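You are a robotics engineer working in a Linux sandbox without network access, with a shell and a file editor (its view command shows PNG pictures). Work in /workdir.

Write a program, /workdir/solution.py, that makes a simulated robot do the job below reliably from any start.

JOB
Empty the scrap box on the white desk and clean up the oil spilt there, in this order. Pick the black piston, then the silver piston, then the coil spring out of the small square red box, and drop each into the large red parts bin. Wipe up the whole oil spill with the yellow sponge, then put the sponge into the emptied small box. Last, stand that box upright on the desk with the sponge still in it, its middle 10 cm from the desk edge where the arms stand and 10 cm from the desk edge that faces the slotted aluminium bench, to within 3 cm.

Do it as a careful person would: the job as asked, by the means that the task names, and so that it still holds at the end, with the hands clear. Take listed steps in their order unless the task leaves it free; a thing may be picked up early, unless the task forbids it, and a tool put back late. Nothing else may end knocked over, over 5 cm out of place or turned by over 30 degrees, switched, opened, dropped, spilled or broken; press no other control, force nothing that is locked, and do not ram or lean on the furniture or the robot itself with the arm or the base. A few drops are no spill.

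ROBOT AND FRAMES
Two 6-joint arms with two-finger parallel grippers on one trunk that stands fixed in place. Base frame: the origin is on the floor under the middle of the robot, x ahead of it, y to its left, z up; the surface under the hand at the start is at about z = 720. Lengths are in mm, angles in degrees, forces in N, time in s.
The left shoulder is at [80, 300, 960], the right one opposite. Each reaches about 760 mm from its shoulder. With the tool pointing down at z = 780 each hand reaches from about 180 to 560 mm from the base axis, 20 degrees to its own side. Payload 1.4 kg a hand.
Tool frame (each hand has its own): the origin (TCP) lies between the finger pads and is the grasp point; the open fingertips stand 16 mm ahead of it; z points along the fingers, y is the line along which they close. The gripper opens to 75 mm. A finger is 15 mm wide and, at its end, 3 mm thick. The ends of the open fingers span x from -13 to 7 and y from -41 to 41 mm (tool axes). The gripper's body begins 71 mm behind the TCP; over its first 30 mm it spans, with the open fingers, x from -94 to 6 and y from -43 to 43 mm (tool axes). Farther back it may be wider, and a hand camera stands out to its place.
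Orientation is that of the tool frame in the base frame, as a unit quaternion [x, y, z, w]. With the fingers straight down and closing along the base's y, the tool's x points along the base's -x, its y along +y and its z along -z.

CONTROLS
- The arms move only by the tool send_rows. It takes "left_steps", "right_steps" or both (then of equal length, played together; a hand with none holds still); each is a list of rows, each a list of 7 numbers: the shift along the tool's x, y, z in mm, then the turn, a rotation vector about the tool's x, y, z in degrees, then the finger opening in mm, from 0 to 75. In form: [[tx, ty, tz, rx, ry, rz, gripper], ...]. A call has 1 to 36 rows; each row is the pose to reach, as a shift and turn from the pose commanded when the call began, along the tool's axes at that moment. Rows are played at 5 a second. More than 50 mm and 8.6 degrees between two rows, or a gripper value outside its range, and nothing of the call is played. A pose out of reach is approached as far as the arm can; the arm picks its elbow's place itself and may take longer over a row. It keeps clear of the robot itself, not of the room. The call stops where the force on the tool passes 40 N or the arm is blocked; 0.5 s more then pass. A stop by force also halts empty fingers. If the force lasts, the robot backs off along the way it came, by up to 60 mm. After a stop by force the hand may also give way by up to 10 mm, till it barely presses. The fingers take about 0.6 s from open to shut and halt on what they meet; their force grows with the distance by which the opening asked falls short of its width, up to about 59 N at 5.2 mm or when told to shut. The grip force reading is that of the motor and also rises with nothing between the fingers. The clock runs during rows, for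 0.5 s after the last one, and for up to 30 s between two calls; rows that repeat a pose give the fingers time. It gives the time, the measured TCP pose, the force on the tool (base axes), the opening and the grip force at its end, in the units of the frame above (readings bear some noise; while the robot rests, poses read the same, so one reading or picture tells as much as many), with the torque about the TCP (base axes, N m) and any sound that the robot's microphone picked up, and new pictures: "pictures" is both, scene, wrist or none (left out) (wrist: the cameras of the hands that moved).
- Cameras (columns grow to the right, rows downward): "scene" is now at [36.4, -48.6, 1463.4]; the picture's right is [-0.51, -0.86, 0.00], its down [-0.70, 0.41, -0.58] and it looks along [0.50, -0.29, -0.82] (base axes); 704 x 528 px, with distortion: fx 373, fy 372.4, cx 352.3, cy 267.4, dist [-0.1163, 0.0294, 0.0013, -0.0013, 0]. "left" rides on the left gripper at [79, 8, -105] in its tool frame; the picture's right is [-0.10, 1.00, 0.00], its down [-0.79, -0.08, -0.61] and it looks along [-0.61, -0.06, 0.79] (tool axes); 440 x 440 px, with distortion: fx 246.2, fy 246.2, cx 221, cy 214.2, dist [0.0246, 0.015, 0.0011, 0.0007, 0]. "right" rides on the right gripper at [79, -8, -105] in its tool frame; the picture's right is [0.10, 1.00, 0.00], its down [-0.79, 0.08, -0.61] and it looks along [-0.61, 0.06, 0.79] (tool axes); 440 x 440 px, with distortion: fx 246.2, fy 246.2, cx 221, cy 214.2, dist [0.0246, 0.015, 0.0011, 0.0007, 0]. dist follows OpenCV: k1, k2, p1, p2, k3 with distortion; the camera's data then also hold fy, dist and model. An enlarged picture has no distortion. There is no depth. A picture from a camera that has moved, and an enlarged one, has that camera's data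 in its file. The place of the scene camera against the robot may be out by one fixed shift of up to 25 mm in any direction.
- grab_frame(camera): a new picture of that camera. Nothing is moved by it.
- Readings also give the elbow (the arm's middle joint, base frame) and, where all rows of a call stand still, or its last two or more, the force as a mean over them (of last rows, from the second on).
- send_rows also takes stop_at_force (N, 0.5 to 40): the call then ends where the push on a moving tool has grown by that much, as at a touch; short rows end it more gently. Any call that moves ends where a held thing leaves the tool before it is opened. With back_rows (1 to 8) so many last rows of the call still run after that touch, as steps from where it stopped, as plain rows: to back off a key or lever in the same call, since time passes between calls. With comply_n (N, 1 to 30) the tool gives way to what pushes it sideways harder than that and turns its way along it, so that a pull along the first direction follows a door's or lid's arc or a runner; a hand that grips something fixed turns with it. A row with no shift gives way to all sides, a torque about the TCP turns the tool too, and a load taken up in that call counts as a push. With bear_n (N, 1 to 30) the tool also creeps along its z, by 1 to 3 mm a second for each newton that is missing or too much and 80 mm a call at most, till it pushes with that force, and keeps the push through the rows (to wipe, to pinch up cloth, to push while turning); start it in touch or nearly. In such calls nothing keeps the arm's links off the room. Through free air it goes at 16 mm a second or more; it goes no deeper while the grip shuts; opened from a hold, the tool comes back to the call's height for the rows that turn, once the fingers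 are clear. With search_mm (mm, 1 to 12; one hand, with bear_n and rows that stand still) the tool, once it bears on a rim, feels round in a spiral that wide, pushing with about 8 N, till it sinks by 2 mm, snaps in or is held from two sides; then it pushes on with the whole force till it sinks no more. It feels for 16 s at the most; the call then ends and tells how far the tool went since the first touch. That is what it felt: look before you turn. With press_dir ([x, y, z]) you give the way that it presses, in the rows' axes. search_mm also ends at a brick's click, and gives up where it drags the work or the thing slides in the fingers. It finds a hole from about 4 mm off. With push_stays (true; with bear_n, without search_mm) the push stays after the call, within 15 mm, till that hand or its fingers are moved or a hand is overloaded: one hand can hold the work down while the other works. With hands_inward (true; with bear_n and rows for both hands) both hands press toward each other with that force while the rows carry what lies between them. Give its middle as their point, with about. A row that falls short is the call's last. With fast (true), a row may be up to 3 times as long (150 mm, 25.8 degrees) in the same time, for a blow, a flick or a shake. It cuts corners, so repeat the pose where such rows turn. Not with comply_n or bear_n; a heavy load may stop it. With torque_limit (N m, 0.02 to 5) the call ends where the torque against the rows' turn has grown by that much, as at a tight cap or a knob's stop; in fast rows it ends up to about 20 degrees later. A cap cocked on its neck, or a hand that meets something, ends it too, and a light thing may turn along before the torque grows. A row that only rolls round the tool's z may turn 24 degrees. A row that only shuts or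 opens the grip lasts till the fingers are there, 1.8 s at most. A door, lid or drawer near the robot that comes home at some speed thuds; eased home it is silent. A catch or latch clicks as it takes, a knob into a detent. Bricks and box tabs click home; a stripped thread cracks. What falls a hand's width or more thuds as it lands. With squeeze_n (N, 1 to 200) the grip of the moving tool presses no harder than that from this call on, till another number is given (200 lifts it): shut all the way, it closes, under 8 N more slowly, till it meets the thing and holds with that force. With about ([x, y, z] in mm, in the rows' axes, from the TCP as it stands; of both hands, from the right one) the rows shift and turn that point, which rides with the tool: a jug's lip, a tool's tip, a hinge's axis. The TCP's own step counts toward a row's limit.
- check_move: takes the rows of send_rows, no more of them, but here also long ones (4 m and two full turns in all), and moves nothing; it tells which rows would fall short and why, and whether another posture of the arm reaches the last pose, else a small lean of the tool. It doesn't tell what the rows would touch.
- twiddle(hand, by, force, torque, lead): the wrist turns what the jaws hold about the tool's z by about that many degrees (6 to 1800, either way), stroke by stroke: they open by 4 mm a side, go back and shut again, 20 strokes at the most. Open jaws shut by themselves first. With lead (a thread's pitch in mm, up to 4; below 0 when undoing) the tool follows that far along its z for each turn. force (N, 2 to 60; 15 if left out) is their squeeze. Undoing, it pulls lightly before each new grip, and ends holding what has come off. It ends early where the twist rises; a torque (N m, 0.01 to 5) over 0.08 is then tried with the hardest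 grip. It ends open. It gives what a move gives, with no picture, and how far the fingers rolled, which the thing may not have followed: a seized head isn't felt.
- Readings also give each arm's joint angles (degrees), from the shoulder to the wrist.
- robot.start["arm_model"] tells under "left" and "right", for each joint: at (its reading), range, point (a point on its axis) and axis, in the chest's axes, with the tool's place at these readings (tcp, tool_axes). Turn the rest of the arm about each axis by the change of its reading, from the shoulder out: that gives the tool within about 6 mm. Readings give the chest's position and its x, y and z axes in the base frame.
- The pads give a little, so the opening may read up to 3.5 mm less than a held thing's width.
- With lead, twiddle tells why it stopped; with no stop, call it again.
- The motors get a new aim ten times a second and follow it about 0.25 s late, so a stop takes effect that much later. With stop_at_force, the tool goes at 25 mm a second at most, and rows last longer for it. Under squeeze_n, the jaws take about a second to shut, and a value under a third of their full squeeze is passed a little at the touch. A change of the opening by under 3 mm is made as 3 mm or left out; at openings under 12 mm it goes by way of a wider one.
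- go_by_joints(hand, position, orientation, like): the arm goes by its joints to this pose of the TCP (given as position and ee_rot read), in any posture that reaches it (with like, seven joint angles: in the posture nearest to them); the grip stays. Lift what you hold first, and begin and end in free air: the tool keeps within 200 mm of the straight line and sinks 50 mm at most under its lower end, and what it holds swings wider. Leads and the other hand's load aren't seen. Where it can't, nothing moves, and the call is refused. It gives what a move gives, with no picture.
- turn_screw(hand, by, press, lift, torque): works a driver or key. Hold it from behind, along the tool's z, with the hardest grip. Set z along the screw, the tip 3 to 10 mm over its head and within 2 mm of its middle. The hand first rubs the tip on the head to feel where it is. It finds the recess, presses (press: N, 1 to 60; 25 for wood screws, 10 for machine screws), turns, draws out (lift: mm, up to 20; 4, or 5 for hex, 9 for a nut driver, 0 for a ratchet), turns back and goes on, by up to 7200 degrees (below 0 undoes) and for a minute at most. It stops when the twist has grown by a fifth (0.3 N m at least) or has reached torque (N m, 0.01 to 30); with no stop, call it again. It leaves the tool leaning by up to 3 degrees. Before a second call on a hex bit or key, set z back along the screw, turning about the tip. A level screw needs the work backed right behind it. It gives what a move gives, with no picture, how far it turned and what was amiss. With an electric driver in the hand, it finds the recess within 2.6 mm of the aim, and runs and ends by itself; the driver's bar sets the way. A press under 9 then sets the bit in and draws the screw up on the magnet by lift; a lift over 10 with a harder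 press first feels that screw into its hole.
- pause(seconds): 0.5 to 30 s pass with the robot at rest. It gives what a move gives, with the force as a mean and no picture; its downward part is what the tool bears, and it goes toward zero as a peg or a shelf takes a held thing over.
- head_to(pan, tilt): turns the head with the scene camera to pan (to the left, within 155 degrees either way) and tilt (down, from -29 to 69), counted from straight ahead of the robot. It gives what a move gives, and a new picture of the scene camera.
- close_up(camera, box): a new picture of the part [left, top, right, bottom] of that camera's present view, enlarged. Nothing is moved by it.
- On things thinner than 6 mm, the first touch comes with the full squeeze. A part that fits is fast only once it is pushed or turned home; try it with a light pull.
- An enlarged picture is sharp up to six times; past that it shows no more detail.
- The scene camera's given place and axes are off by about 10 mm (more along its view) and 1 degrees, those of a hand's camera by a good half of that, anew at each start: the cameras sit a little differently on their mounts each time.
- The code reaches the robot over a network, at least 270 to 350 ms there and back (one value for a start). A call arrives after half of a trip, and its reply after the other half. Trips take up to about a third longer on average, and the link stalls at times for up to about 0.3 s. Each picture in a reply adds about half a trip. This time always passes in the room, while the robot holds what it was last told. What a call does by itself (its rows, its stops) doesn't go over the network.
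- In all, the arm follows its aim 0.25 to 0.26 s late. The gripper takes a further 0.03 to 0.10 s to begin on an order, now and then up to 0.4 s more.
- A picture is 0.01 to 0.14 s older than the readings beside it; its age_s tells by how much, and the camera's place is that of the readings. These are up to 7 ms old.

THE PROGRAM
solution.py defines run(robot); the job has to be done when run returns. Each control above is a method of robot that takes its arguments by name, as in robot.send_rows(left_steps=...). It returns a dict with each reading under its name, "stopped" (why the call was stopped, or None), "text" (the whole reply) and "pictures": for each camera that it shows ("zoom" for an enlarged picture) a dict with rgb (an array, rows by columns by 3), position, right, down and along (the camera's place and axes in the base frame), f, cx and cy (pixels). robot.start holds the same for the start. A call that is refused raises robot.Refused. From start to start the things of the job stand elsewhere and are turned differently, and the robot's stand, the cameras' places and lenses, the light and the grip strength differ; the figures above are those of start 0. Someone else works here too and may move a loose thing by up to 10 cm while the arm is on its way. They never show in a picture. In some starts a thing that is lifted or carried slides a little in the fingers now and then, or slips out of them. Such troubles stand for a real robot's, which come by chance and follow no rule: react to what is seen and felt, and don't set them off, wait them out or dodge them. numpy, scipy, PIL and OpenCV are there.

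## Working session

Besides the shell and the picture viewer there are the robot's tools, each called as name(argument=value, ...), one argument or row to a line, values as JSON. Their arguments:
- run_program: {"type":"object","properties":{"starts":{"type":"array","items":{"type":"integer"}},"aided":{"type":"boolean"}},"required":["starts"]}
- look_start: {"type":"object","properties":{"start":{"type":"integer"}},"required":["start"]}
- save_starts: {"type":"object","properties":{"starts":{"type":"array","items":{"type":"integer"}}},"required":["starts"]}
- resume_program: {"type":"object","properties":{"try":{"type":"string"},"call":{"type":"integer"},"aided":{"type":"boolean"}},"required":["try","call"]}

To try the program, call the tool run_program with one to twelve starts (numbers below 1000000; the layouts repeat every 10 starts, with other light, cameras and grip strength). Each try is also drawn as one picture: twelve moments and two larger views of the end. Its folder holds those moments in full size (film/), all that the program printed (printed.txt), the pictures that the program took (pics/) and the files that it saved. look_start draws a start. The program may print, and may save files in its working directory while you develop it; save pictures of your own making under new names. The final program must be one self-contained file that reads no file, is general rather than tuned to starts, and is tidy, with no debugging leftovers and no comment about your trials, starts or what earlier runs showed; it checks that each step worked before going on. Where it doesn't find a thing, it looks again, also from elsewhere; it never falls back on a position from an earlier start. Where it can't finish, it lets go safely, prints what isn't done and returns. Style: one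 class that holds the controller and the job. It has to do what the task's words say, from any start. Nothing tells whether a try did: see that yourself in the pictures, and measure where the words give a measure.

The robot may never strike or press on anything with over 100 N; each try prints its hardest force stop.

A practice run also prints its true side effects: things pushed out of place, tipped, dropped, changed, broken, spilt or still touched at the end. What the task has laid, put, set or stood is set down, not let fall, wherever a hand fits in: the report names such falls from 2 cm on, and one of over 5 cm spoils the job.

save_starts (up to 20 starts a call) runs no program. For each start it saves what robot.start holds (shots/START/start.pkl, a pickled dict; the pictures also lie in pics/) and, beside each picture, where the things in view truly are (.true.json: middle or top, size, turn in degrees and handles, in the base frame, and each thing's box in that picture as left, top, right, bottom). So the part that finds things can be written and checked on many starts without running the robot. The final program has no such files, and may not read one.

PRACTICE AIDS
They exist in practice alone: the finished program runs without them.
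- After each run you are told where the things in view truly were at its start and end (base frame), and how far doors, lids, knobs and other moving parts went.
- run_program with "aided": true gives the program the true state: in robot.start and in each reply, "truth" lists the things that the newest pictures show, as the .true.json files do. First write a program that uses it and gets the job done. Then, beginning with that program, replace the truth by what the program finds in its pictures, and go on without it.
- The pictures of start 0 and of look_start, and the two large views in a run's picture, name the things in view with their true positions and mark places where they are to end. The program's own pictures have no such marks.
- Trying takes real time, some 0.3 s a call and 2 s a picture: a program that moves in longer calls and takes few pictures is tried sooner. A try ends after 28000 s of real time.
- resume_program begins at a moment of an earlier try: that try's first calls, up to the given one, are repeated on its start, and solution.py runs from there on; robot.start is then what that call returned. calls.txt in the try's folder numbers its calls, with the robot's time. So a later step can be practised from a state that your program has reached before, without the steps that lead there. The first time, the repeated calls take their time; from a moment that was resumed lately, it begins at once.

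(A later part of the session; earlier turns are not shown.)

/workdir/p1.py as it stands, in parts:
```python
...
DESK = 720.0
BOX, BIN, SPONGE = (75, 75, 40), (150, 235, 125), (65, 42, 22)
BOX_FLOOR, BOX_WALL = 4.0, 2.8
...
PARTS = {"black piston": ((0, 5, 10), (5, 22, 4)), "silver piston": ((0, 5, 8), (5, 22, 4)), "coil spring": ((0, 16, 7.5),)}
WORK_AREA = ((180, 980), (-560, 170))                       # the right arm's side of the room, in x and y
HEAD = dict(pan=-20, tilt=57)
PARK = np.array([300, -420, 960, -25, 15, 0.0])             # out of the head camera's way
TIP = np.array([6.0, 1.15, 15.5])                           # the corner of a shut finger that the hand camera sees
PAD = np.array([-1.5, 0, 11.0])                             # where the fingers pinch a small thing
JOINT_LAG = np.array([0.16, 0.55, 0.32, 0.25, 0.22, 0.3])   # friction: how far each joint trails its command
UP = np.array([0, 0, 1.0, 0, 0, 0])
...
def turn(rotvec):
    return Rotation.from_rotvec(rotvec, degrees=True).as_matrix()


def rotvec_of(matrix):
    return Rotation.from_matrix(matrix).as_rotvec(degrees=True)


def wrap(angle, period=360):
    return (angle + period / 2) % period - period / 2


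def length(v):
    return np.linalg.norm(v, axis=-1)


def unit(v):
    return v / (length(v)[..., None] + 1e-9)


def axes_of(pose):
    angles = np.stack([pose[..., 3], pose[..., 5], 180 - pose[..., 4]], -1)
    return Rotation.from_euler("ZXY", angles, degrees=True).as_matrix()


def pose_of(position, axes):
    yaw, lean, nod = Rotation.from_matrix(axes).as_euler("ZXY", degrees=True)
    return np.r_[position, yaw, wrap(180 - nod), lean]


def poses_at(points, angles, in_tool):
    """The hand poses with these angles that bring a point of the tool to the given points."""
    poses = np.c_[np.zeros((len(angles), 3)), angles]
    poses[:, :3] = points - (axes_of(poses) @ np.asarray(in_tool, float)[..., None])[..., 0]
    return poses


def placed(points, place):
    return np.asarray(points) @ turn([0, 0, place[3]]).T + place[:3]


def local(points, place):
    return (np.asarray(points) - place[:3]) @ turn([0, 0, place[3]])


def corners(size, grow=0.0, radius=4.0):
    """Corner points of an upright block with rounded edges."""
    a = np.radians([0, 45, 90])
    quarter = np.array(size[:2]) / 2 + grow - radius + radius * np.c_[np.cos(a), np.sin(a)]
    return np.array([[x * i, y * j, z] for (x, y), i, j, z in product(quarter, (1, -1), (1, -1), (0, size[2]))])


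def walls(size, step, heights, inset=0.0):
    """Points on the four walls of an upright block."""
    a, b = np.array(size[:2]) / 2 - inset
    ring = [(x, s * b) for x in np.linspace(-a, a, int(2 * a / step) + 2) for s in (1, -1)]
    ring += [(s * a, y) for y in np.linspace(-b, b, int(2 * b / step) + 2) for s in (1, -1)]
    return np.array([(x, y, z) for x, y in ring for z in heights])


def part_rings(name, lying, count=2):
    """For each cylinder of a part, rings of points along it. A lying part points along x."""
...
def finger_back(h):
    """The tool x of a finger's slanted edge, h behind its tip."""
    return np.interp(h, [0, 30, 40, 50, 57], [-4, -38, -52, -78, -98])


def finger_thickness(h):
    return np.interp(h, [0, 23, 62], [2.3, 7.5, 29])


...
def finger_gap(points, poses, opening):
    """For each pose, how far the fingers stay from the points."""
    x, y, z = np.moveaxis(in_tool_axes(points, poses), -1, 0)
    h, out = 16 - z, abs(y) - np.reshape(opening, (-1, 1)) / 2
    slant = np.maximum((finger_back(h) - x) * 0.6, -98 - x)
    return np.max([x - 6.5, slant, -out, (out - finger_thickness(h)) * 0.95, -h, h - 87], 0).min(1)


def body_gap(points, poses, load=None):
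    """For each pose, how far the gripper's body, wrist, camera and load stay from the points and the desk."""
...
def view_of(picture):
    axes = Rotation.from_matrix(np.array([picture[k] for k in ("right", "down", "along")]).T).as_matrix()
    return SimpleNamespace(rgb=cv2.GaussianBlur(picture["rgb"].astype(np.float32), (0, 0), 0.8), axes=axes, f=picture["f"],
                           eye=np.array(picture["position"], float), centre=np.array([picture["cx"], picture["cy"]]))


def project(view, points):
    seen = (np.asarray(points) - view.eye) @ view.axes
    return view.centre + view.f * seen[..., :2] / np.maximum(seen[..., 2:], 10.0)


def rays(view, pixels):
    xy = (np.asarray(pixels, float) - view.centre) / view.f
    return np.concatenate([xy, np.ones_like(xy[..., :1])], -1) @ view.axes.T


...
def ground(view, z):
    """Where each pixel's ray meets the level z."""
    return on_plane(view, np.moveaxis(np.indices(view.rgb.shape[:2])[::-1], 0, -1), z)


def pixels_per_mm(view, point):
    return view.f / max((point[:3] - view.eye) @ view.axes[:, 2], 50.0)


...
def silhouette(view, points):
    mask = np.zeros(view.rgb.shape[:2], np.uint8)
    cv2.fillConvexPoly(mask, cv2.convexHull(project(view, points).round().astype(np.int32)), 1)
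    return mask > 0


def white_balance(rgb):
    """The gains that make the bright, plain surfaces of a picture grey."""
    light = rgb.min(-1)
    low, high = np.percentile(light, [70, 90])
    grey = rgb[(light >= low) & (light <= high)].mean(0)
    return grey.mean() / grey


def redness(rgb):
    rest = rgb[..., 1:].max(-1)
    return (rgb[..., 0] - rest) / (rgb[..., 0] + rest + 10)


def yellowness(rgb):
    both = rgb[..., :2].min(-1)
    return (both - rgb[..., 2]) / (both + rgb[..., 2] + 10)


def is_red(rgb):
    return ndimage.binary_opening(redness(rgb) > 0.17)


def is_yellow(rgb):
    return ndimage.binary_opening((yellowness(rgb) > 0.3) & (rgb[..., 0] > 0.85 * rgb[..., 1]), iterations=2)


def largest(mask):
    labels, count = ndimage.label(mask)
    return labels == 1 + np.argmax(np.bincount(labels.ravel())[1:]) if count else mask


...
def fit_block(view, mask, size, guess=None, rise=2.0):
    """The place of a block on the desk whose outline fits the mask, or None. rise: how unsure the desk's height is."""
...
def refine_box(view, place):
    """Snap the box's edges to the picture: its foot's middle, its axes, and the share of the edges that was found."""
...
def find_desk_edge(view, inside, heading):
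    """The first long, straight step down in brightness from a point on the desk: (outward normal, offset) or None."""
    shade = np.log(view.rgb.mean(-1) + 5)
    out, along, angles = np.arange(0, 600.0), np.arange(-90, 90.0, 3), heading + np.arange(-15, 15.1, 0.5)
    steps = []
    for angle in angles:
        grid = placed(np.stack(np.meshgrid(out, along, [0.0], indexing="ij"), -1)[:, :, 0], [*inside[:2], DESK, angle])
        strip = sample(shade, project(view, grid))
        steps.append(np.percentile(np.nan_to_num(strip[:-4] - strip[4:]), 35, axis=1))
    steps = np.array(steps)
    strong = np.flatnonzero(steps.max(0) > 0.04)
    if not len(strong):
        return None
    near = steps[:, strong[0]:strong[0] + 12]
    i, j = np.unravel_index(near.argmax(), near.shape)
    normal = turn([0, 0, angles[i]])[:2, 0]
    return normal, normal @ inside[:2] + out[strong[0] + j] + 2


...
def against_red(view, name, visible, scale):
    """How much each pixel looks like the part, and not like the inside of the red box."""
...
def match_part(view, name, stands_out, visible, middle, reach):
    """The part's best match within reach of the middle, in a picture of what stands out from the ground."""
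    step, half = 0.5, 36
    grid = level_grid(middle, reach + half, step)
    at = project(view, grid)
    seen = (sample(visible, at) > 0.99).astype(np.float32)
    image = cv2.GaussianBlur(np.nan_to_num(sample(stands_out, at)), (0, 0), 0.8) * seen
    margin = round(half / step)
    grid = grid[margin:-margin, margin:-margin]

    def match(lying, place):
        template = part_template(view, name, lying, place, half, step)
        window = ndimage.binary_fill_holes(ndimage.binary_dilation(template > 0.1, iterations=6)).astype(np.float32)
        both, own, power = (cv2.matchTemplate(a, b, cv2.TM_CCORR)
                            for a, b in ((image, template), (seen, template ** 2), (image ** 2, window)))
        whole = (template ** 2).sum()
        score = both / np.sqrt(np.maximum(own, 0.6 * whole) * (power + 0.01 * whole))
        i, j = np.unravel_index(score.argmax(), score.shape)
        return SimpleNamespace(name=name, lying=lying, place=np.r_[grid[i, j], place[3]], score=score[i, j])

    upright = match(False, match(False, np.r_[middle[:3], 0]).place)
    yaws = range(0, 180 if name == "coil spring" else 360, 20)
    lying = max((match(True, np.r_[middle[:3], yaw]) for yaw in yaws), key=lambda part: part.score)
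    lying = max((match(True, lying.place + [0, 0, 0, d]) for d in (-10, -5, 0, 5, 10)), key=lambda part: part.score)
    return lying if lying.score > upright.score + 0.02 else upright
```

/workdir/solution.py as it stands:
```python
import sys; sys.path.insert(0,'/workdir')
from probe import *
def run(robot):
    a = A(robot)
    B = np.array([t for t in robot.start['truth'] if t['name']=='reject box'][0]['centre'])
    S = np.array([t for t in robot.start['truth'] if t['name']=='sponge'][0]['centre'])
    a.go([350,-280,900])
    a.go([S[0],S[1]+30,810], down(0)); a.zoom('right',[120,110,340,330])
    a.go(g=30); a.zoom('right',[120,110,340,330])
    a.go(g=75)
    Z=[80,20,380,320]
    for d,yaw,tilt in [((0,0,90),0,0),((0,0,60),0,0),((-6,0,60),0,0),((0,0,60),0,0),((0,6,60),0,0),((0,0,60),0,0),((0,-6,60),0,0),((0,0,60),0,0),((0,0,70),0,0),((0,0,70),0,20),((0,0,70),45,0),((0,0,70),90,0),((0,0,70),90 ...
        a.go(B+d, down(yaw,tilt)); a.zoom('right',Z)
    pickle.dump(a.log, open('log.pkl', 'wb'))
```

View /workdir/tmp/m.png

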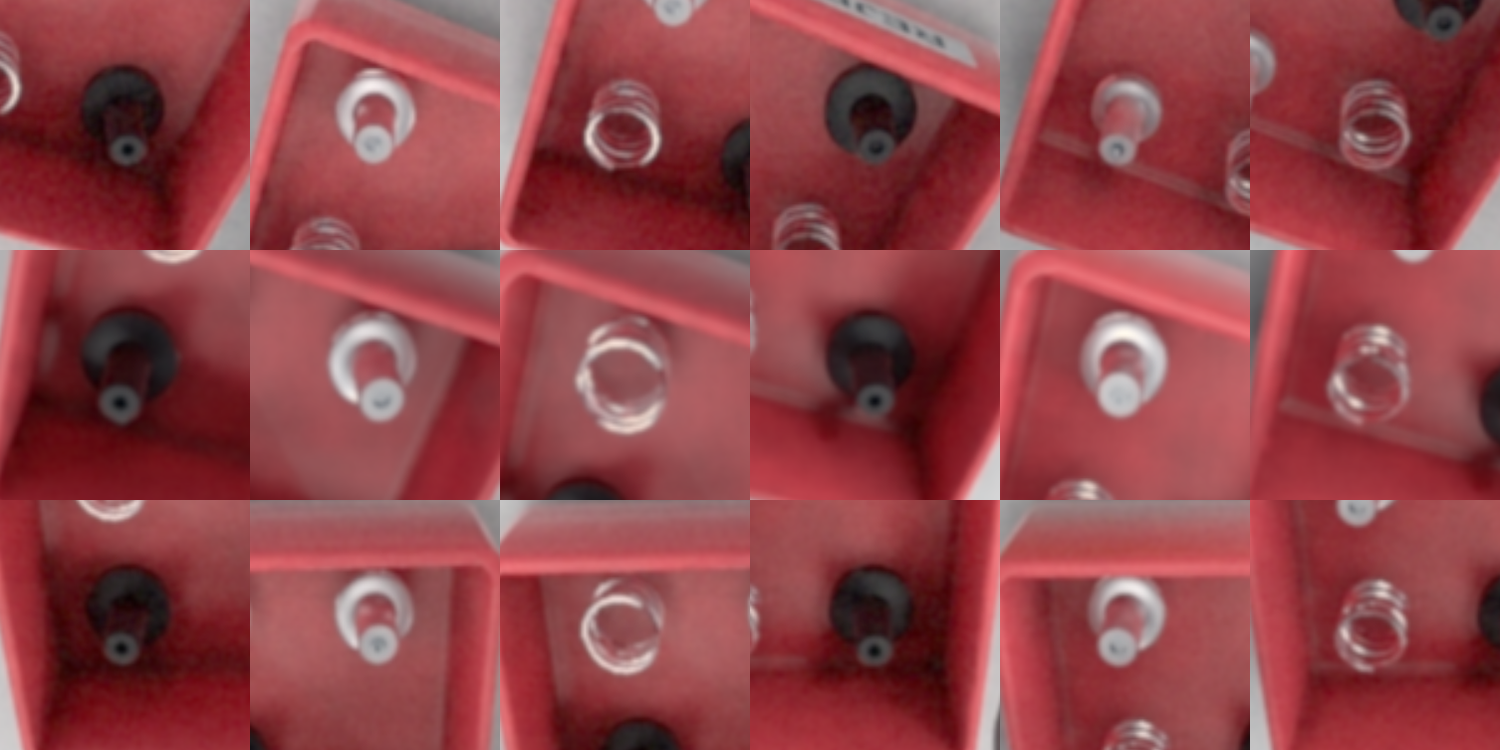

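```bash
cd /workdir; python3 - <<'EOF'
s=open('p1.py').read()
s=s.replace('''    shade = np.log(view.rgb.mean(-1) + 5)
''','''    grey = np.maximum(redness(view.rgb), yellowness(view.rgb)) < 0.04
    shade = np.where(grey, np.log(view.rgb.mean(-1) + 5), np.nan)
''').replace("strip[4:]), 35, axis=1)","strip[4:]), 25, axis=1)")
s=s.replace('''        return SimpleNamespace(name=name, lying=lying, place=np.r_[grid[i, j], place[3]], score=score[i, j])
''','''        return SimpleNamespace(name=name, lying=lying, place=np.r_[grid[i, j], place[3]], score=score[i, j],
                               strength=both[i, j] / max(own[i, j], 0.6 * whole))
''').replace("upright.score + 0.02","upright.score + 0.03")
open('p1.py','w').write(s)
EOF
cat > p2.py <<'EOF'


# ---------------------------------------------------------------- the controller and the job

class DeskCleaner:
    def __init__(self, robot):
        self.robot = robot
        start = robot.start
        model = start["arm_model"]["right"]
        chest, chest_axes = np.array(start["chest position"]), np.array(start["chest axes"])
        used = np.any(model["axis"], axis=1)
        limits = np.array(model["range"])[used] + [5, -5]
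        limits[2, 0] = 36                                   # keep the elbow well bent
        self.arm = SimpleNamespace(at=np.array(model["at"])[used], limits=limits, used=used,
                                   pivots=np.array(model["point"])[used] @ chest_axes + chest,
                                   hinges=unit(np.array(model["axis"])[used] @ chest_axes),
                                   tcp=np.array(model["tcp"]) @ chest_axes + chest,
                                   axes=(np.array(model["tool_axes"]) @ chest_axes).T)
        self.slant, self.rise = np.eye(3), np.zeros(3)      # the true hand pose against its reading
        self.lag = np.zeros(6)                              # how far each joint's command is ahead of the joint
        self.take_readings(start)
        self.opening = min(self.width, 75.0)
        camera = view_of(start["pictures"]["right"])
        self.gains = {"right": white_balance(camera.rgb)}
        camera.eye, camera.axes = (camera.eye - self.position) @ self.axes, self.axes.T @ camera.axes
        self.hand_camera, self.head_camera, self.head_shift = camera, None, np.zeros(3)
        self.box = self.bin = self.sponge = None
        self.held, self.load = None, None                   # what the hand holds, and the block around it in tool axes
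        self.parts = list(PARTS)                            # those that are not yet in the bin

    # ------------------------------------------------------------ arm

    def take_readings(self, reply):
        self.position = np.array(reply["right_position"], float)
        self.axes = Rotation.from_quat(reply["right_ee_rot"]).as_matrix()
        self.joints = np.array(reply["right_joint angles"])[self.arm.used]
        self.width = reply["right_grip_width"]

    @property
    def pose(self):
        return pose_of(self.position + self.rise, self.slant @ self.axes)

    def bearing(self, point):
        x, y = point[:2] - self.arm.pivots[0, :2]
        return np.degrees(np.arctan2(y, x))

    def kinematics(self, joints):
        """The tool's position, axes and Jacobian for each set of joint angles."""
        spin, shift = np.tile(np.eye(3), (len(joints), 1, 1)), np.zeros((len(joints), 3))
        pivots, hinges = [], []
        for pivot, hinge, angle in zip(self.arm.pivots, self.arm.hinges, (joints - self.arm.at).T):
            pivots.append(spin @ pivot + shift)
            hinges.append(spin @ hinge)
            spin = spin @ turn(angle[:, None] * hinge)
            shift = pivots[-1] - spin @ pivot
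        tcp = spin @ self.arm.tcp + shift
        columns = [np.c_[np.radians(np.cross(hinge, tcp - pivot)), hinge] for pivot, hinge in zip(pivots, hinges)]
        return tcp, spin @ self.arm.axes, np.stack(columns, -1)

    def solve(self, poses):
        """Joint angles and Jacobians for the poses, and which poses are within reach."""
        position, axes = poses[:, :3] - self.rise, self.slant.T @ axes_of(poses)
        joints, weight = np.tile(self.arm.at, (len(poses), 1)), np.array([1, 1, 1, 4, 4, 4.0])
        for _ in range(16):
            tcp, tool, jacobian = self.kinematics(joints)
            error = np.c_[position - tcp, rotvec_of(axes @ tool.transpose(0, 2, 1))] * weight
            pull = jacobian.transpose(0, 2, 1) * weight
            step = np.linalg.solve(pull @ pull.transpose(0, 2, 1) + 0.02 * np.eye(6), pull @ error[..., None])[..., 0]
            step *= 20 / np.maximum(abs(step).max(1, keepdims=True), 20)
            joints = np.clip(joints + step, *self.arm.limits.T)
        return joints, jacobian, length(error) < 1

    def best(self, poses, merit, lift=0.0):
        """The index of the pose with the most merit that is within reach, also when lifted; None if there is none."""
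        order = np.argsort(-merit)[:np.isfinite(merit).sum()]
        for chunk in np.split(order, range(150, len(order), 150)) if len(order) else []:
            fine = self.solve(poses[chunk])[2] & self.solve(poses[chunk] + lift * UP)[2]
            if fine.any():
                return chunk[fine.argmax()]
        return None

    def room(self, poses, opening, touching=None):
        """For each pose, the hand's distance from the things on the desk. The fingers may touch the named one."""
        gaps = [np.full(len(poses), 100.0)]
        for name, place, size, spare in (("bin", self.bin, BIN, 12), ("box", self.box, BOX, 0), ("sponge", self.sponge, SPONGE, 0)):
            if place is not None and name != self.held:
                points = placed(walls(size, size[0] / 10, np.arange(size[2], 15, -35)), place)
                gaps.append(body_gap(points, poses, None if name == touching else self.load) - spare)
                if name != touching:
                    gaps.append(finger_gap(points, poses, opening) - spare)
        return np.min(gaps, 0)

    def send(self, rows, **options):
        reply = self.robot.send_rows(right_steps=[[*map(float, row), float(self.opening)] for row in rows], **options)
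        self.take_readings(reply)
        return not reply["stopped"]

    def move(self, *poses, speed=150.0):
        """Go through the poses, leading each joint by its friction lag. False if the arm was stopped."""
        path = np.array([self.pose, *poses])
        legs = np.diff(path, axis=0)
        times = np.r_[0, np.cumsum(np.maximum(length(legs[:, :3]) / speed, abs(legs[:, 3:]).sum(1) / 27) + 1e-3)]
        share = np.linspace(0, 1, int(times[-1] * 5) + 3)
        steps = np.array([np.interp(times[-1] * share ** 2 * (3 - 2 * share), times, column) for column in path.T]).T
        for first in range(1, len(steps), 36):
            part = np.vstack([self.pose, steps[first:first + 36]])
            joints, jacobian, _ = self.solve(part)
            lags = [self.lag]
            for change in np.diff(joints, axis=0):
                lags.append(np.clip(lags[-1] + 10 * change, np.minimum(lags[-1], -JOINT_LAG), np.maximum(lags[-1], JOINT_LAG)))
            lead = (jacobian @ np.array(lags)[..., None])[..., 0]
            position, axes = part[:, :3] - self.rise + lead[:, :3], turn(lead[:, 3:]) @ self.slant.T @ axes_of(part)
            if not self.send(np.c_[(position - position[0]) @ axes[0], rotvec_of(axes[0].T @ axes)][1:]):
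                self.lag = np.zeros(6)
                return False
            behind = np.r_[position[-1] - self.position, rotvec_of(axes[-1] @ self.axes.T)]
            self.lag = np.clip(np.linalg.solve(jacobian[-1], behind), -2 * JOINT_LAG, 2 * JOINT_LAG)
        return True

    def settle(self, pose, speed=60.0, within=0.8):
        """Move to a nearby pose and take up what friction has left. False if the hand doesn't get there."""
        for _ in range(4):
            if length(self.pose[:3] - pose[:3]) < within and length(self.pose[3:] - pose[3:]) < 1.5:
                break
            if not self.move(pose, speed=speed):
                return False
        return length(self.pose[:3] - pose[:3]) < within + 2.5

    def travel(self, goal):
        """Go to a pose by the shortest way that keeps clear of the things on the desk."""
        start, routes = self.pose, []
        for lift, back in product((None, 0, 30, 60, 100, 150), (0, 50, 100)):
            ends = np.array([start, goal])
            if lift is not None:
                top = ends[:, 2].max() + lift
                ends[:, :2] -= unit(ends[:, :2] - self.arm.pivots[0, :2]) * np.minimum(back, top - ends[:, 2:3])
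                ends[:, 3:] += (ends[::-1, 3:] - ends[:, 3:]) * np.minimum((top - ends[:, 2:3]) / 250, 0.5)
                ends[:, 2] = top
            route = np.array([start, *ends, goal])
            along = np.concatenate([np.linspace(a, b, 14) for a, b in zip(route, route[1:])])
            room = self.room(along, self.width)
            cramped = max(min(room[0] - 1, room[-1] - 1, 15) - room.min(), 0)
            cost = length(np.diff(route[:, :3], axis=0)).sum() + 100 * cramped + 40 * (~self.solve(along)[2]).sum()
            routes.append((cost, route))
        return self.move(*min(routes, key=lambda r: r[0])[1][1:], speed=110.0 if self.held else 150.0)

    def set_fingers(self, opening, **options):
        self.opening = opening
        self.send(np.zeros((2, 6)), **options)

    def let_go(self, opening):
        self.set_fingers(min(opening, 75.0))
        self.held, self.load = None, None

    def park(self):
        if length(self.pose - PARK) > 20:
            self.travel(PARK)

    # ------------------------------------------------------------ cameras

    def close_up(self, camera, wide, points):
        """An enlarged picture, white-balanced, of the part of a camera's view that holds the points."""
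        size = np.array(wide.rgb.shape[1::-1])
        pixels = project(wide, points).clip(0, size)
        span = size * np.clip((np.ptp(pixels, axis=0) / size).max(), 1 / 7, 0.95)
        low = np.clip((pixels.min(0) + pixels.max(0) - span) / 2, 0, size - span)
        view = view_of(self.robot.close_up(camera=camera, box=[int(v) for v in (*low, *(low + span))])["pictures"]["zoom"])
        view.rgb *= self.gains.setdefault(camera, white_balance(view.rgb))
        return view

    def head_view(self, points):
        view = self.close_up("scene", self.head_camera, np.asarray(points) - self.head_shift)
        view.eye += self.head_shift
        return view

    def on_hand(self, view):
        """The view, placed where the hand camera is now."""
        axes = axes_of(self.pose)
        return SimpleNamespace(**{**vars(view), "eye": self.pose[:3] + axes @ self.hand_camera.eye, "axes": axes @ self.hand_camera.axes})

    def hand_view(self, points):
        return self.on_hand(self.close_up("right", self.on_hand(self.hand_camera), points))

    def from_tool(self, points):
        return np.asarray(points) @ axes_of(self.pose).T + self.pose[:3]

    def finger_mask(self, view):
        mask = np.zeros(view.rgb.shape[:2], bool)
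        for side, heights in product((1, -1), ((-1, 23), (23, 62))):
            points = [[x, side * (self.width / 2 + y), 16 - h] for h in heights
                      for x in (7.5, finger_back(h)) for y in (-1, finger_thickness(h) + 1.5)]
            mask |= silhouette(view, self.from_tool(points))
        return mask

    def fingertip_pixel(self, view, tip):
        """The pixel of the fingertip that should lie at this point of the tool, or None."""
        expected = project(view, self.from_tool(tip))
        ahead = project(view, self.from_tool(tip - self.hand_camera.axes[:, 1] * [1, 0, 1])) - expected
        scale, light = length(ahead), view.rgb.max(-1)
        pixels = np.moveaxis(np.indices(light.shape)[::-1], 0, -1)
        near = length(pixels - expected) < 32 * scale
        finger = pixels[largest(near & (light < np.percentile(light[near], [2, 60]).mean()) & (redness(view.rgb) < 0.15))]
        if len(finger) < 20 * scale ** 2:
            return None
        out = finger @ unit(ahead)
        end = np.sort(out)[-3:].mean()
        middle = finger[out > end - 1.5 * scale].mean(0)
        return middle + unit(ahead) * (end - middle @ unit(ahead))

    def calibrate_hand_camera(self):
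        """Find where the camera sits on the hand from the fingertips, seen against the bare desk."""
        self.set_fingers(75.0)
        for shift in ([-40, -10], [-40, -70], [10, -30], [-50, -280]):
            spot = self.goal + shift
            self.travel(np.r_[spot, DESK + 100, self.bearing(spot) / 2, 0, 0])
            tips = np.array([(TIP + [0, self.width / 2, 0]) * [1, side, 1] for side in (1, -1)])
            view = self.hand_view(self.from_tool(tips * [1, 1.8, 1]))
            pixels = [self.fingertip_pixel(view, tip) for tip in tips]
            if any(pixel is None for pixel in pixels):
                continue
            across = [np.eye(3) - np.outer(way, way) for way in unit(rays(view, pixels)) @ axes_of(self.pose)]
            eye = np.linalg.solve(sum(across), sum(a @ tip for a, tip in zip(across, tips)))
            if length(across[0] @ (tips[0] - eye)) < 1.5 and length(eye - self.hand_camera.eye) < 40:
                self.hand_camera.eye = eye
                return
        raise RuntimeError("the hand camera doesn't show the fingertips clearly")

    # ------------------------------------------------------------ finding things

    def overview(self):
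        """A head picture of the work area, and the pixels that show this area."""
        view = self.head_view([[x, y, DESK] + self.head_shift for x, y in product(*WORK_AREA)])
        low, high = np.array(WORK_AREA).T
        level = ground(view, DESK + 60)[..., :2]
        return view, ((level > low) & (level < high)).all(-1)

    def survey(self):
        """With the arm out of the way, find the bin, the box and the sponge."""
        for nod in (0, 0, 4):
            self.park()
            if self.head_camera is None or nod:
                self.head_camera = view_of(self.robot.head_to(pan=HEAD["pan"], tilt=HEAD["tilt"] + nod)["pictures"]["scene"])
            view, area = self.overview()
            red = is_red(view.rgb) & area
            found_bin = fit_block(view, largest(red), BIN)
            if found_bin is None:
                continue
            box = fit_block(view, largest(red & ~silhouette(view, placed(corners(BIN, 6), found_bin))), BOX)
            if box is None:
                continue
            self.bin, self.box = found_bin, box
            if self.held != "sponge":
                self.sponge = fit_block(view, largest(is_yellow(view.rgb) & area), SPONGE)
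            return view
        raise RuntimeError("the parts bin and the small box are not both in sight")

    def find_goal(self, view):
        """The point 10 cm from the desk's near edge and from its left edge, which faces the aluminium bench."""
        for inside in (self.box, self.sponge, self.bin - [170, 0, 0, 0]):
            near = inside is not None and find_desk_edge(view, inside, 180)
            left = near and find_desk_edge(view, inside[:2] + near[0] * (near[1] - near[0] @ inside[:2] - 110), 90)
            if left and abs(near[0] @ left[0]) < 0.06:
                return np.linalg.solve([near[0], left[0]], [near[1] - 100, left[1] - 100])
        raise RuntimeError("the desk's edges are not in sight")

    def locate_box(self, view):
        """The box near where it was last seen: its foot's middle and its axes, or None."""
        red = is_red(view.rgb)
        red &= ~silhouette(view, placed(corners(BIN, 10), self.bin)) | silhouette(view, placed(corners(BOX, 3), self.box))
        red &= silhouette(view, placed(corners(BOX, 45), self.box))
        place = fit_block(view, red, BOX, guess=self.box, rise=8.0)
        if place is None:
            return None
        place[3] = self.box[3] + wrap(place[3] - self.box[3], 90)
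        foot, axes, share = refine_box(view, place)
        return (foot, axes) if share > 0.35 and axes[2, 2] > 0.98 else None

    def see_box(self):
        """Measure the box with the hand camera. As it stands level, it also tells the hand's true height and tilt."""
        view = self.hand_view(placed(corners(BOX, 14), self.box))
        found = self.locate_box(view)
        if found is None or abs(self.rise[2] + DESK - found[0][2]) > 30:
            return None
        foot, axes = found
        level = turn(np.degrees(np.cross(axes[:, 2], [0, 0, 1])))
        foot = self.pose[:3] + level @ (foot - self.pose[:3])
        self.slant, self.rise = level @ self.slant, self.rise + [0, 0, DESK - foot[2]]
        self.box = np.r_[foot[:2], DESK, self.box[3] + wrap(rotvec_of(level @ axes)[2] - self.box[3])]
        return self.on_hand(view)

    def look_at(self, point, half, side=0):
        """Bring the hand camera steeply over a place of this half-width, from the given side if the arm can."""
        options = np.array(list(product(range(-90, 91, 15), (0, 8, 16, 24, 32), (185, 215, 260))), float)
        angles = np.c_[self.bearing(point) + options[:, 0], options[:, 1], np.zeros(len(options))]
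        back = half + (options[:, 2] - 35) * np.tan(np.radians(options[:, 1]))
        way = np.radians(angles[:, 0])
        eyes = np.c_[point[0] - back * np.cos(way), point[1] - back * np.sin(way), DESK + options[:, 2]]
        poses = poses_at(eyes, angles, self.hand_camera.eye)
        merit = 10 * np.minimum(self.room(poses, self.width), 18) - back - options[:, 2] / 2 - 0.5 * abs(options[:, 0] - side)
        choice = self.best(poses, merit)
        if choice is None:
            raise RuntimeError("a thing of the job lies out of reach")
        self.travel(poses[choice])

    def look_into_box(self, side=0):
        """A hand picture of the box from above. If the box has gone from its place, the head looks for it."""
        for attempt in range(4):
            self.look_at(self.box, 58, side + (0, 0, 60, -60)[attempt])
            for _ in range(3):
                before, view = self.box, self.see_box()
                if view is None:
                    break
                if length((self.box - before)[:2]) < 10:
                    return view
            self.survey()
        raise RuntimeError("the hand camera doesn't find the small box")

    def align_head_camera(self):
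        """Shift the head camera's place so that it sees the box where the hand does."""
        for _ in range(3):
            found = self.locate_box(self.head_view(placed(corners(BOX, 35), self.box)))
            self.look_into_box()
            by_hand = self.box
            self.park()
            again = self.locate_box(self.head_view(placed(corners(BOX, 55), self.box)))
            if found and again and length((found[0] - again[0])[:2]) < 10:
                self.head_shift = self.head_shift + by_hand[:3] - (found[0] + again[0]) / 2
                return
            self.survey()
        raise RuntimeError("head and hand cameras don't agree on the small box")

    def bin_stays(self):
        """Whether the bin is still where it was last seen. The arm may hide part of it."""
        view, area = self.overview()
        known = silhouette(view, placed(corners(BIN, 14), self.bin)) | silhouette(view, placed(corners(BOX, 25), self.box))
        stray = largest(is_red(view.rgb) & area & ~known)
        return stray.sum() < 1200 * pixels_per_mm(view, self.bin) ** 2

    def home_in(self, pose, anchor, sight, heights):
        """Come down toward a pose that is planned around a thing's place, sighting the thing at each height over it.

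        Returns the pose as corrected, or None if the thing has gone from its place or the hand was held up."""
        inside, yaw = local(pose[:3], anchor), pose[3] - anchor[3]
        place = anchor
        if not self.travel(pose + heights[0] * UP):
            return None
        for height in heights:
            for _ in range(3):
                if not self.settle(pose + height * UP):
                    return None
                place = sight()
                if place is None or length((place - anchor)[:2]) > 18 or abs(place[3] - anchor[3]) > 12:
                    return None
                before, pose = pose, np.r_[placed(inside, place), place[3] + yaw, pose[4:]]
                if length((pose - before)[:2]) < 4:
                    break
            self.settle(pose + height * UP)
        return pose

    def sight_box(self):
        return None if self.see_box() is None else self.box

    # ------------------------------------------------------------ the parts

    def parts_in_box(self, view):
        inner = BOX[0] - 2 * BOX_WALL - 2.5
        visible = silhouette(view, placed(corners((inner, inner, 0)) + [0, 0, BOX[2] - 1], self.box)) & ~self.finger_mask(view)
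        scale, found = pixels_per_mm(view, self.box), {}
        for name in self.parts:
            part = match_part(view, name, against_red(view, name, visible, scale), visible, self.box[:3] + [0, 0, BOX_FLOOR], 40)
            if part.score > (0.55 if name == "coil spring" else 0.72) and part.strength > 0.45:
                found[name] = part
                shape = silhouette(view, placed(part_rings(name, part.lying).reshape(-1, 3), part.place))
                visible &= ~ndimage.binary_dilation(shape, iterations=int(scale) + 1)
        return found

    def plan_pinch(self, part, others):
        """The hand pose and opening that leave the fingers the most room around a part."""
        cylinders, rings = PARTS[part.name], part_rings(part.name, part.lying)
        if part.lying:
            across = part.place[3] + np.array([-10, 0, 10, 170, 180, 190])
            holds = [(ring.mean((0, 1)), 2 * radius, across) for ring, (_, _, radius) in zip(rings, cylinders)]
            holds.append(((rings[0, 0].mean(0) + rings[-1, -1].mean(0)) / 2, cylinders[-1][1] + 2, across + 90))
        else:
            holds = [([0, 0, cylinders[-1][1] - 5], 2 * cylinders[-1][2], self.bearing(part.place) + np.arange(-105, 106, 7.5))]
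        options = np.array([[*placed(point, part.place), wrap(yaw), pitch, lean, width + spare, aside]
                            for point, width, yaws in holds for yaw, pitch, lean, (spare, aside) in
                            product(yaws, (0, 8, 16, 24, 32), (-21, -14, -7, 0, 7, 14, 21),
                                    ((6, 0), (8, 0), (10, 0), (13, 0), (8, 1.5), (8, -1.5)))])
        openings = options[:, 6]
        poses = poses_at(options[:, :3], options[:, 3:6], PAD + options[:, 7:] * [0, 1, 0])
        axes = axes_of(poses)
        lowest = poses[:, 2] + axes[:, 2] @ [6.5, 0, 16] - abs(axes[:, 2, 1]) * (openings / 2 + 2)
        raised = np.maximum(part.place[2] + 1 - lowest, 0)
        poses += raised[:, None] * UP
        points = [placed(part_rings(p.name, p.lying, 4)[:, :, ::2].reshape(-1, 3), p.place) for p in [part, *others]]
        rim = placed(walls(BOX, 3, [BOX[2] - BOX_WALL / 2, BOX[2] / 2], BOX_WALL / 2), self.box)
        gap = np.minimum(finger_gap(np.concatenate(points), poses, openings), finger_gap(rim, poses, openings) - BOX_WALL / 2)
        merit = (np.minimum(gap, 6) - 0.1 * abs(poses[:, 5]) - 0.03 * poses[:, 4] - 0.7 * raised
                 - 0.008 * abs(poses[:, 3] - self.bearing(part.place)))
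        good = np.argsort(-merit)[:1500]
        poses, openings = poses[good], openings[good]
        choice = self.best(poses, merit[good] + np.minimum(self.room(poses, openings, touching="box"), 8), lift=55)
        if choice is None:
            raise RuntimeError(f"the {part.name} lies out of reach")
        return poses[choice], openings[choice]

    def holds_part(self):
        return 3 < self.width < 26

    def pick_part(self, name, side):
        """One attempt to get the part into the fingers."""
        found = self.parts_in_box(self.look_into_box(side))
        if name not in found:
            return False
        part = found.pop(name)
        pose, opening = self.plan_pinch(part, found.values())
        self.set_fingers(opening)
        over_rim = DESK + BOX[2] + 32 - pose[2]
        pose = self.home_in(pose, self.box, self.sight_box, [over_rim, 16])
        if pose is None:
            self.move(self.pose + 30 * UP)
            return False
        self.settle(pose, speed=30.0, within=1.2)
        self.set_fingers(0.0, squeeze_n=25)
        if self.holds_part():
            self.move(pose + (over_rim + 15) * UP, speed=50.0)
        if self.holds_part():
            self.held, self.load = name, ((-14, -12, 0), (12, 12, 30))
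            return True
        self.set_fingers(opening)
        self.move(pose + (over_rim + 15) * UP, speed=50.0)
        return False

    def plan_drop(self):
        """A pose low over the middle of the bin, or as near to it as the arm reaches."""
        options = np.array(list(product((-30, -15, 0, 15, 30), range(-70, 71, 20), (-40, -15, 10, 35, 60),
                                        (-30, 0, 30), (10, 25, 35, 45, 55, 65, 75))), float)
        points = placed(options[:, :3] + [0, 0, BIN[2]], self.bin)
        poses = poses_at(points, np.c_[self.bearing(self.bin) + options[:, 3], options[:, 4], np.zeros(len(points))], [0, 0, 18])
        inside = (np.array(BIN[:2]) / 2 - abs(options[:, :2])).min(1)
        merit = inside - 0.1 * abs(options[:, 1]) - 0.3 * options[:, 2] - 0.2 * abs(options[:, 3]) - 0.4 * options[:, 4]
        choice = self.best(poses, np.where(self.room(poses, 40) > 5, merit, -np.inf), lift=60)
        if choice is None:
            raise RuntimeError("the parts bin is out of reach")
        return poses[choice]

    def over_bin(self):
        return (abs(local(self.from_tool([0, 0, 18]), self.bin)[:2]) < np.array(BIN[:2]) / 2 - 20).all()

    def drop_into_bin(self):
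        """Carry the held part to the bin and drop it there. False if it was lost on the way."""
        for _ in range(4):
            pose = self.plan_drop()
            above = pose + max(DESK + BIN[2] + 55 - pose[2], 0) * UP
            arrived = self.travel(above)
            if arrived and self.holds_part():
                if not self.bin_stays():
                    self.survey()
                    continue
                arrived = self.move(pose, speed=80.0)
            if not self.holds_part() or arrived and self.over_bin():
                landed = self.over_bin()
                self.let_go(35.0)
                if landed:
                    self.move(self.pose + max(above[2] - self.pose[2], 0) * UP)
                return landed
        raise RuntimeError("the hand doesn't get to the parts bin")

    def scrap_part(self, name):
        for side in (0, 0, 70, -70, 0, 70, -70, 0):
            if self.pick_part(name, side) and self.drop_into_bin():
                self.parts.remove(name)
                return
        raise RuntimeError(f"the {name} could not be brought to the bin")

    # ------------------------------------------------------------ the sponge

    def sight_sponge(self):
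        view = self.hand_view(placed(corners(SPONGE, 30), self.sponge))
        place = fit_block(view, is_yellow(view.rgb), SPONGE, guess=self.sponge)
        if place is not None:
            self.sponge = np.r_[place[:3], self.sponge[3] + wrap(place[3] - self.sponge[3], 180)]
            return self.sponge
        return None

    def pick_sponge(self):
        for _ in range(5):
            self.survey()
            if self.sponge is None:
                continue
            angles = np.array([[wrap(self.sponge[3] + flip), pitch, 0] for flip in (0, 180) for pitch in (20, 28)])
            poses = poses_at(np.r_[self.sponge[:2], DESK + 13], angles, PAD)
            merit = 10 * np.minimum(self.room(poses, 58, "sponge"), 3) - angles[:, 1] - 0.1 * abs(angles[:, 0] - self.bearing(self.sponge))
            choice = self.best(poses, merit, lift=60)
            if choice is None:
                break
            self.set_fingers(58.0)
            pose = self.home_in(poses[choice], self.sponge, self.sight_sponge, [55, 24])
            if pose is not None:
                self.settle(pose, speed=40.0, within=1.5)
                self.set_fingers(0.0, squeeze_n=15)
                if 15 < self.width < 50:
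                    self.held, self.load = "sponge", ((-38, -23, -8), (38, 23, 32))
                    self.sponge_grip = self.pose - [0, 0, 0, 0, 0, 0]
                    self.move(self.pose + 25 * UP, speed=60.0)
                    return
                self.set_fingers(58.0)
            self.move(self.pose + 50 * UP)
        raise RuntimeError("the sponge could not be picked up")

    def prepare(self):
        self.goal = self.find_goal(self.survey())
        self.calibrate_hand_camera()
        self.align_head_camera()
        self.goal = self.find_goal(self.survey())
EOF
cat > dev.py <<'EOF'
"""Development wrapper: logs calls and intermediate results to log.txt."""
import sys, time, pickle, traceback, numpy as np
np.set_printoptions(suppress=True, precision=1, linewidth=200)
def short(v):
    if isinstance(v, np.ndarray): return str(v) if v.size <= 6 else f'<{v.shape}>'
    if isinstance(v, (float, np.floating)): return '%.2f' % v
    if isinstance(v, (tuple, list)): return '(' + ', '.join(short(x) for x in v[:6]) + ')'
    if isinstance(v, dict): return '{' + ', '.join(f'{k}: {short(x)}' for k, x in v.items()) + '}'
    if hasattr(v, 'rgb'): return '<view>'
    if hasattr(v, 'lying'): return short(tuple(vars(v).values()))
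    if callable(v): return 'fn'
    return str(v)[:60]
class Tap:
    def __init__(s, robot, log): s.r = robot; s.start = robot.start; s.Refused = robot.Refused; s.log = log; s.n = 0; s.truth = {}; s.note(robot.start)
    def note(s, o):
        for t in o.get('truth', []):
            if t['name'] in ('large piston', 'small piston', 'coil spring', 'sponge', 'reject box', 'parts bin') and t['centre'][1] < 150:
                now = np.array([*t['centre'], t.get('yaw', 0) if 'box' in t['name'] or 'bin' in t['name'] else 0, t.get('tilt', 0)])
                if t['name'] not in s.truth or abs(s.truth[t['name']] - now).max() > 1.5: s.log(f'   TRUTH {t["name"]} {now} {t.get("yaw","")} {t.get("corners","")}'); s.truth[t['name']] = now
    def __getattr__(s, k):
        def call(**kw):
            o = getattr(s.r, k)(**kw); s.n += 1; s.last = o
            extra = [l for l in o['text'].split('\n') if not l.startswith(('left', 'right', 'chest', 'head', 't:')) and 'times' not in l]
            if 'right_position' in o: s.log(f'  #{s.n} {k}[{len(kw.get("right_steps", []))}] t={o["t"]} p={o["right_position"]} F={o["right_ft_force"]} w={o["right_grip_width"]}/{o["right_grip_force"]} {extra or ""}')
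            else: s.log(f'  #{s.n} {k} {kw.get("camera")} {kw.get("box")}')
            s.note(o); return o
        return call
def instrument(mod, robot, quiet=()):
    f = open('log.txt', 'w')
    def log(t): f.write(t + '\n'); f.flush()
    tap = Tap(robot, log); C = mod['DeskCleaner']
    skip = {'take_readings', 'bearing', 'kinematics', 'solve', 'best', 'room', 'send', 'close_up', 'on_hand', 'from_tool', 'finger_mask', 'holds_part', 'holds', 'overview', 'set_fingers', 'park', 'sight_box', 'let_go', *quiet}
    def wrapf(name, fn, method):
        def g(*a, **k):
            r = fn(*a, **k)
            if name in ('hand_view', 'head_view'):
                import cv2
                cv2.imwrite(f'v{tap.n:03d}.jpg', r.rgb[..., ::-1].clip(0, 255).astype('u1'), [1, 92])
                pickle.dump(({**vars(r), 'rgb': r.rgb.astype('f2')}, {x: v for x, v in vars(a[0]).items() if x != 'robot' and not hasattr(v, 'rgb') and x not in ('before',)}), open(f'v{tap.n:03d}.pkl', 'wb'))
            elif name == 'move': log(f' move to {short(a[-1])} err {short(a[0].pose - a[-1])} {r}')
            elif name == 'see_box': log(f'see_box {r is not None} {a[0].box} rise {a[0].rise[2]:.1f} slant {mod["rotvec_of"](a[0].slant)}')
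            elif name in ('settle', 'travel') and r: pass
            else: log(f'{name}{short(a[1:]) if method else ""} -> {short(r)}')
            return r
        return g
    for name, fn in list(vars(C).items()):
        if callable(fn) and not name.startswith('_') and name not in skip: setattr(C, name, wrapf(name, fn, True))
    for name in ('fit_block', 'refine_box', 'match_part'): mod[name] = wrapf(name, mod[name], False)
    return tap, log
EOF
cat > exp.py <<'EOF'

def run(robot):
    import sys; sys.path.insert(0, '/workdir')
    import dev
    tap, log = dev.instrument(globals(), robot)
    j = DeskCleaner(tap)
    j.prepare(); log(f'eye {j.hand_camera.eye} head {j.head_shift} goal {j.goal}')
    for n in PARTS: j.scrap_part(n)
    j.pick_sponge()
    j.hand_view(placed(corners(SPONGE, 30), j.sponge))
EOF
cat p1.py p2.py exp.py > solution.py; df -h /workdir | tail -1
```

```text
/dev/vda        252G  1.6G   80G   2% /
```

run_program(
  starts=[0],
  aided=true,
)

```text
start 0: the program ran to its end; ended at 250 s after 148 calls; force stops 0; side effects: wiper is still touched; wiper was laid on the spill, not wiped over it; picture: runs/005_start0/film.png
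truly, at the start (base frame, mm): large piston middle [439.0, -233.0, 735.0], turned 163.0 degrees; parts bin middle [630.0, -118.0, 784.0], turned 93.0 degrees; small piston middle [398.0, -255.0, 735.0], turned 163.0 degrees; coil spring middle [429.0, -265.0, 732.0], turned 163.0 degrees; sponge middle [320.0, -170.0, 731.0]; reject box middle [419.0, -244.0, 740.0], turned 163.0 degrees; white desk top [520.0, -150.0, 720.0], turned -180.0 degrees; cap pusher middle [655.0, 417.0, 840.0], slid to 0.0 (shut 0.0, open 74.0); space bar middle [551.0, -520.0, 744.0], slid to -0.0 (shut 0.0, open 2.0); network cable middle [535.0, -78.0, 727.0]; hex bolt middle [612.0, -143.0, 729.0], turned 102.0 degrees; hex bolt middle [609.0, -93.0, 730.0], turned 169.0 degrees; hex bolt middle [655.0, -141.0, 729.0], turned -32.0 degrees; laptop middle [569.0, -545.0, 736.0], turned -93.0 degrees; hex bolt middle [652.0, -91.0, 730.0], turned 35.0 degrees; hex bolt middle [696.0, -139.0, 729.0], turned -166.0 degrees
truly, at the end (base frame, mm): large piston middle [616.0, -91.0, 737.0], turned -28.0 degrees; parts bin middle [630.0, -118.0, 784.0], turned 93.0 degrees; sponge middle [319.0, -171.0, 753.0]; reject box middle [419.0, -244.0, 740.0], turned 163.0 degrees; white desk top [520.0, -150.0, 720.0], turned -180.0 degrees; network cable middle [535.0, -78.0, 727.0]; cap pusher middle [655.0, 417.0, 840.0], slid to 0.0 (shut 0.0, open 74.0); hex bolt middle [611.0, -144.0, 729.0], turned 109.0 degrees; hex bolt middle [655.0, -141.0, 729.0], turned -32.0 degrees; hex bolt middle [652.0, -91.0, 730.0], turned 35.0 degrees; hex bolt middle [696.0, -139.0, 729.0], turned -166.0 degrees; hex bolt middle [693.0, -89.0, 730.0], turned -99.0 degrees; large piston middle [788.0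, 268.0, 828.0], turned -180.0 degrees; small piston middle [788.0, 242.0, 828.0], turned -180.0 degrees; escape key middle [654.0, -403.0, 744.0], slid to -0.0 (shut 0.0, open 2.0); large piston middle [814.0, 268.0, 828.0], turned -180.0 degrees
truly, parts that move: cap pusher slides from 0 (shut) to 74 (open) mm: 0 at the start, 0 to 0 on the way, 0 at the end; space bar slides from 0 (shut) to 2 (open) mm: -0 at the start, -0 to -0 on the way, -0 at the end; escape key slides from 0 (shut) to 2 (open) mm: -0 at the start, -0 to -0 on the way, -0 at the end; enter key slides from 0 (shut) to 2 (open) mm: -0 at the start, -0 to -0 on the way, -0 at the end
```

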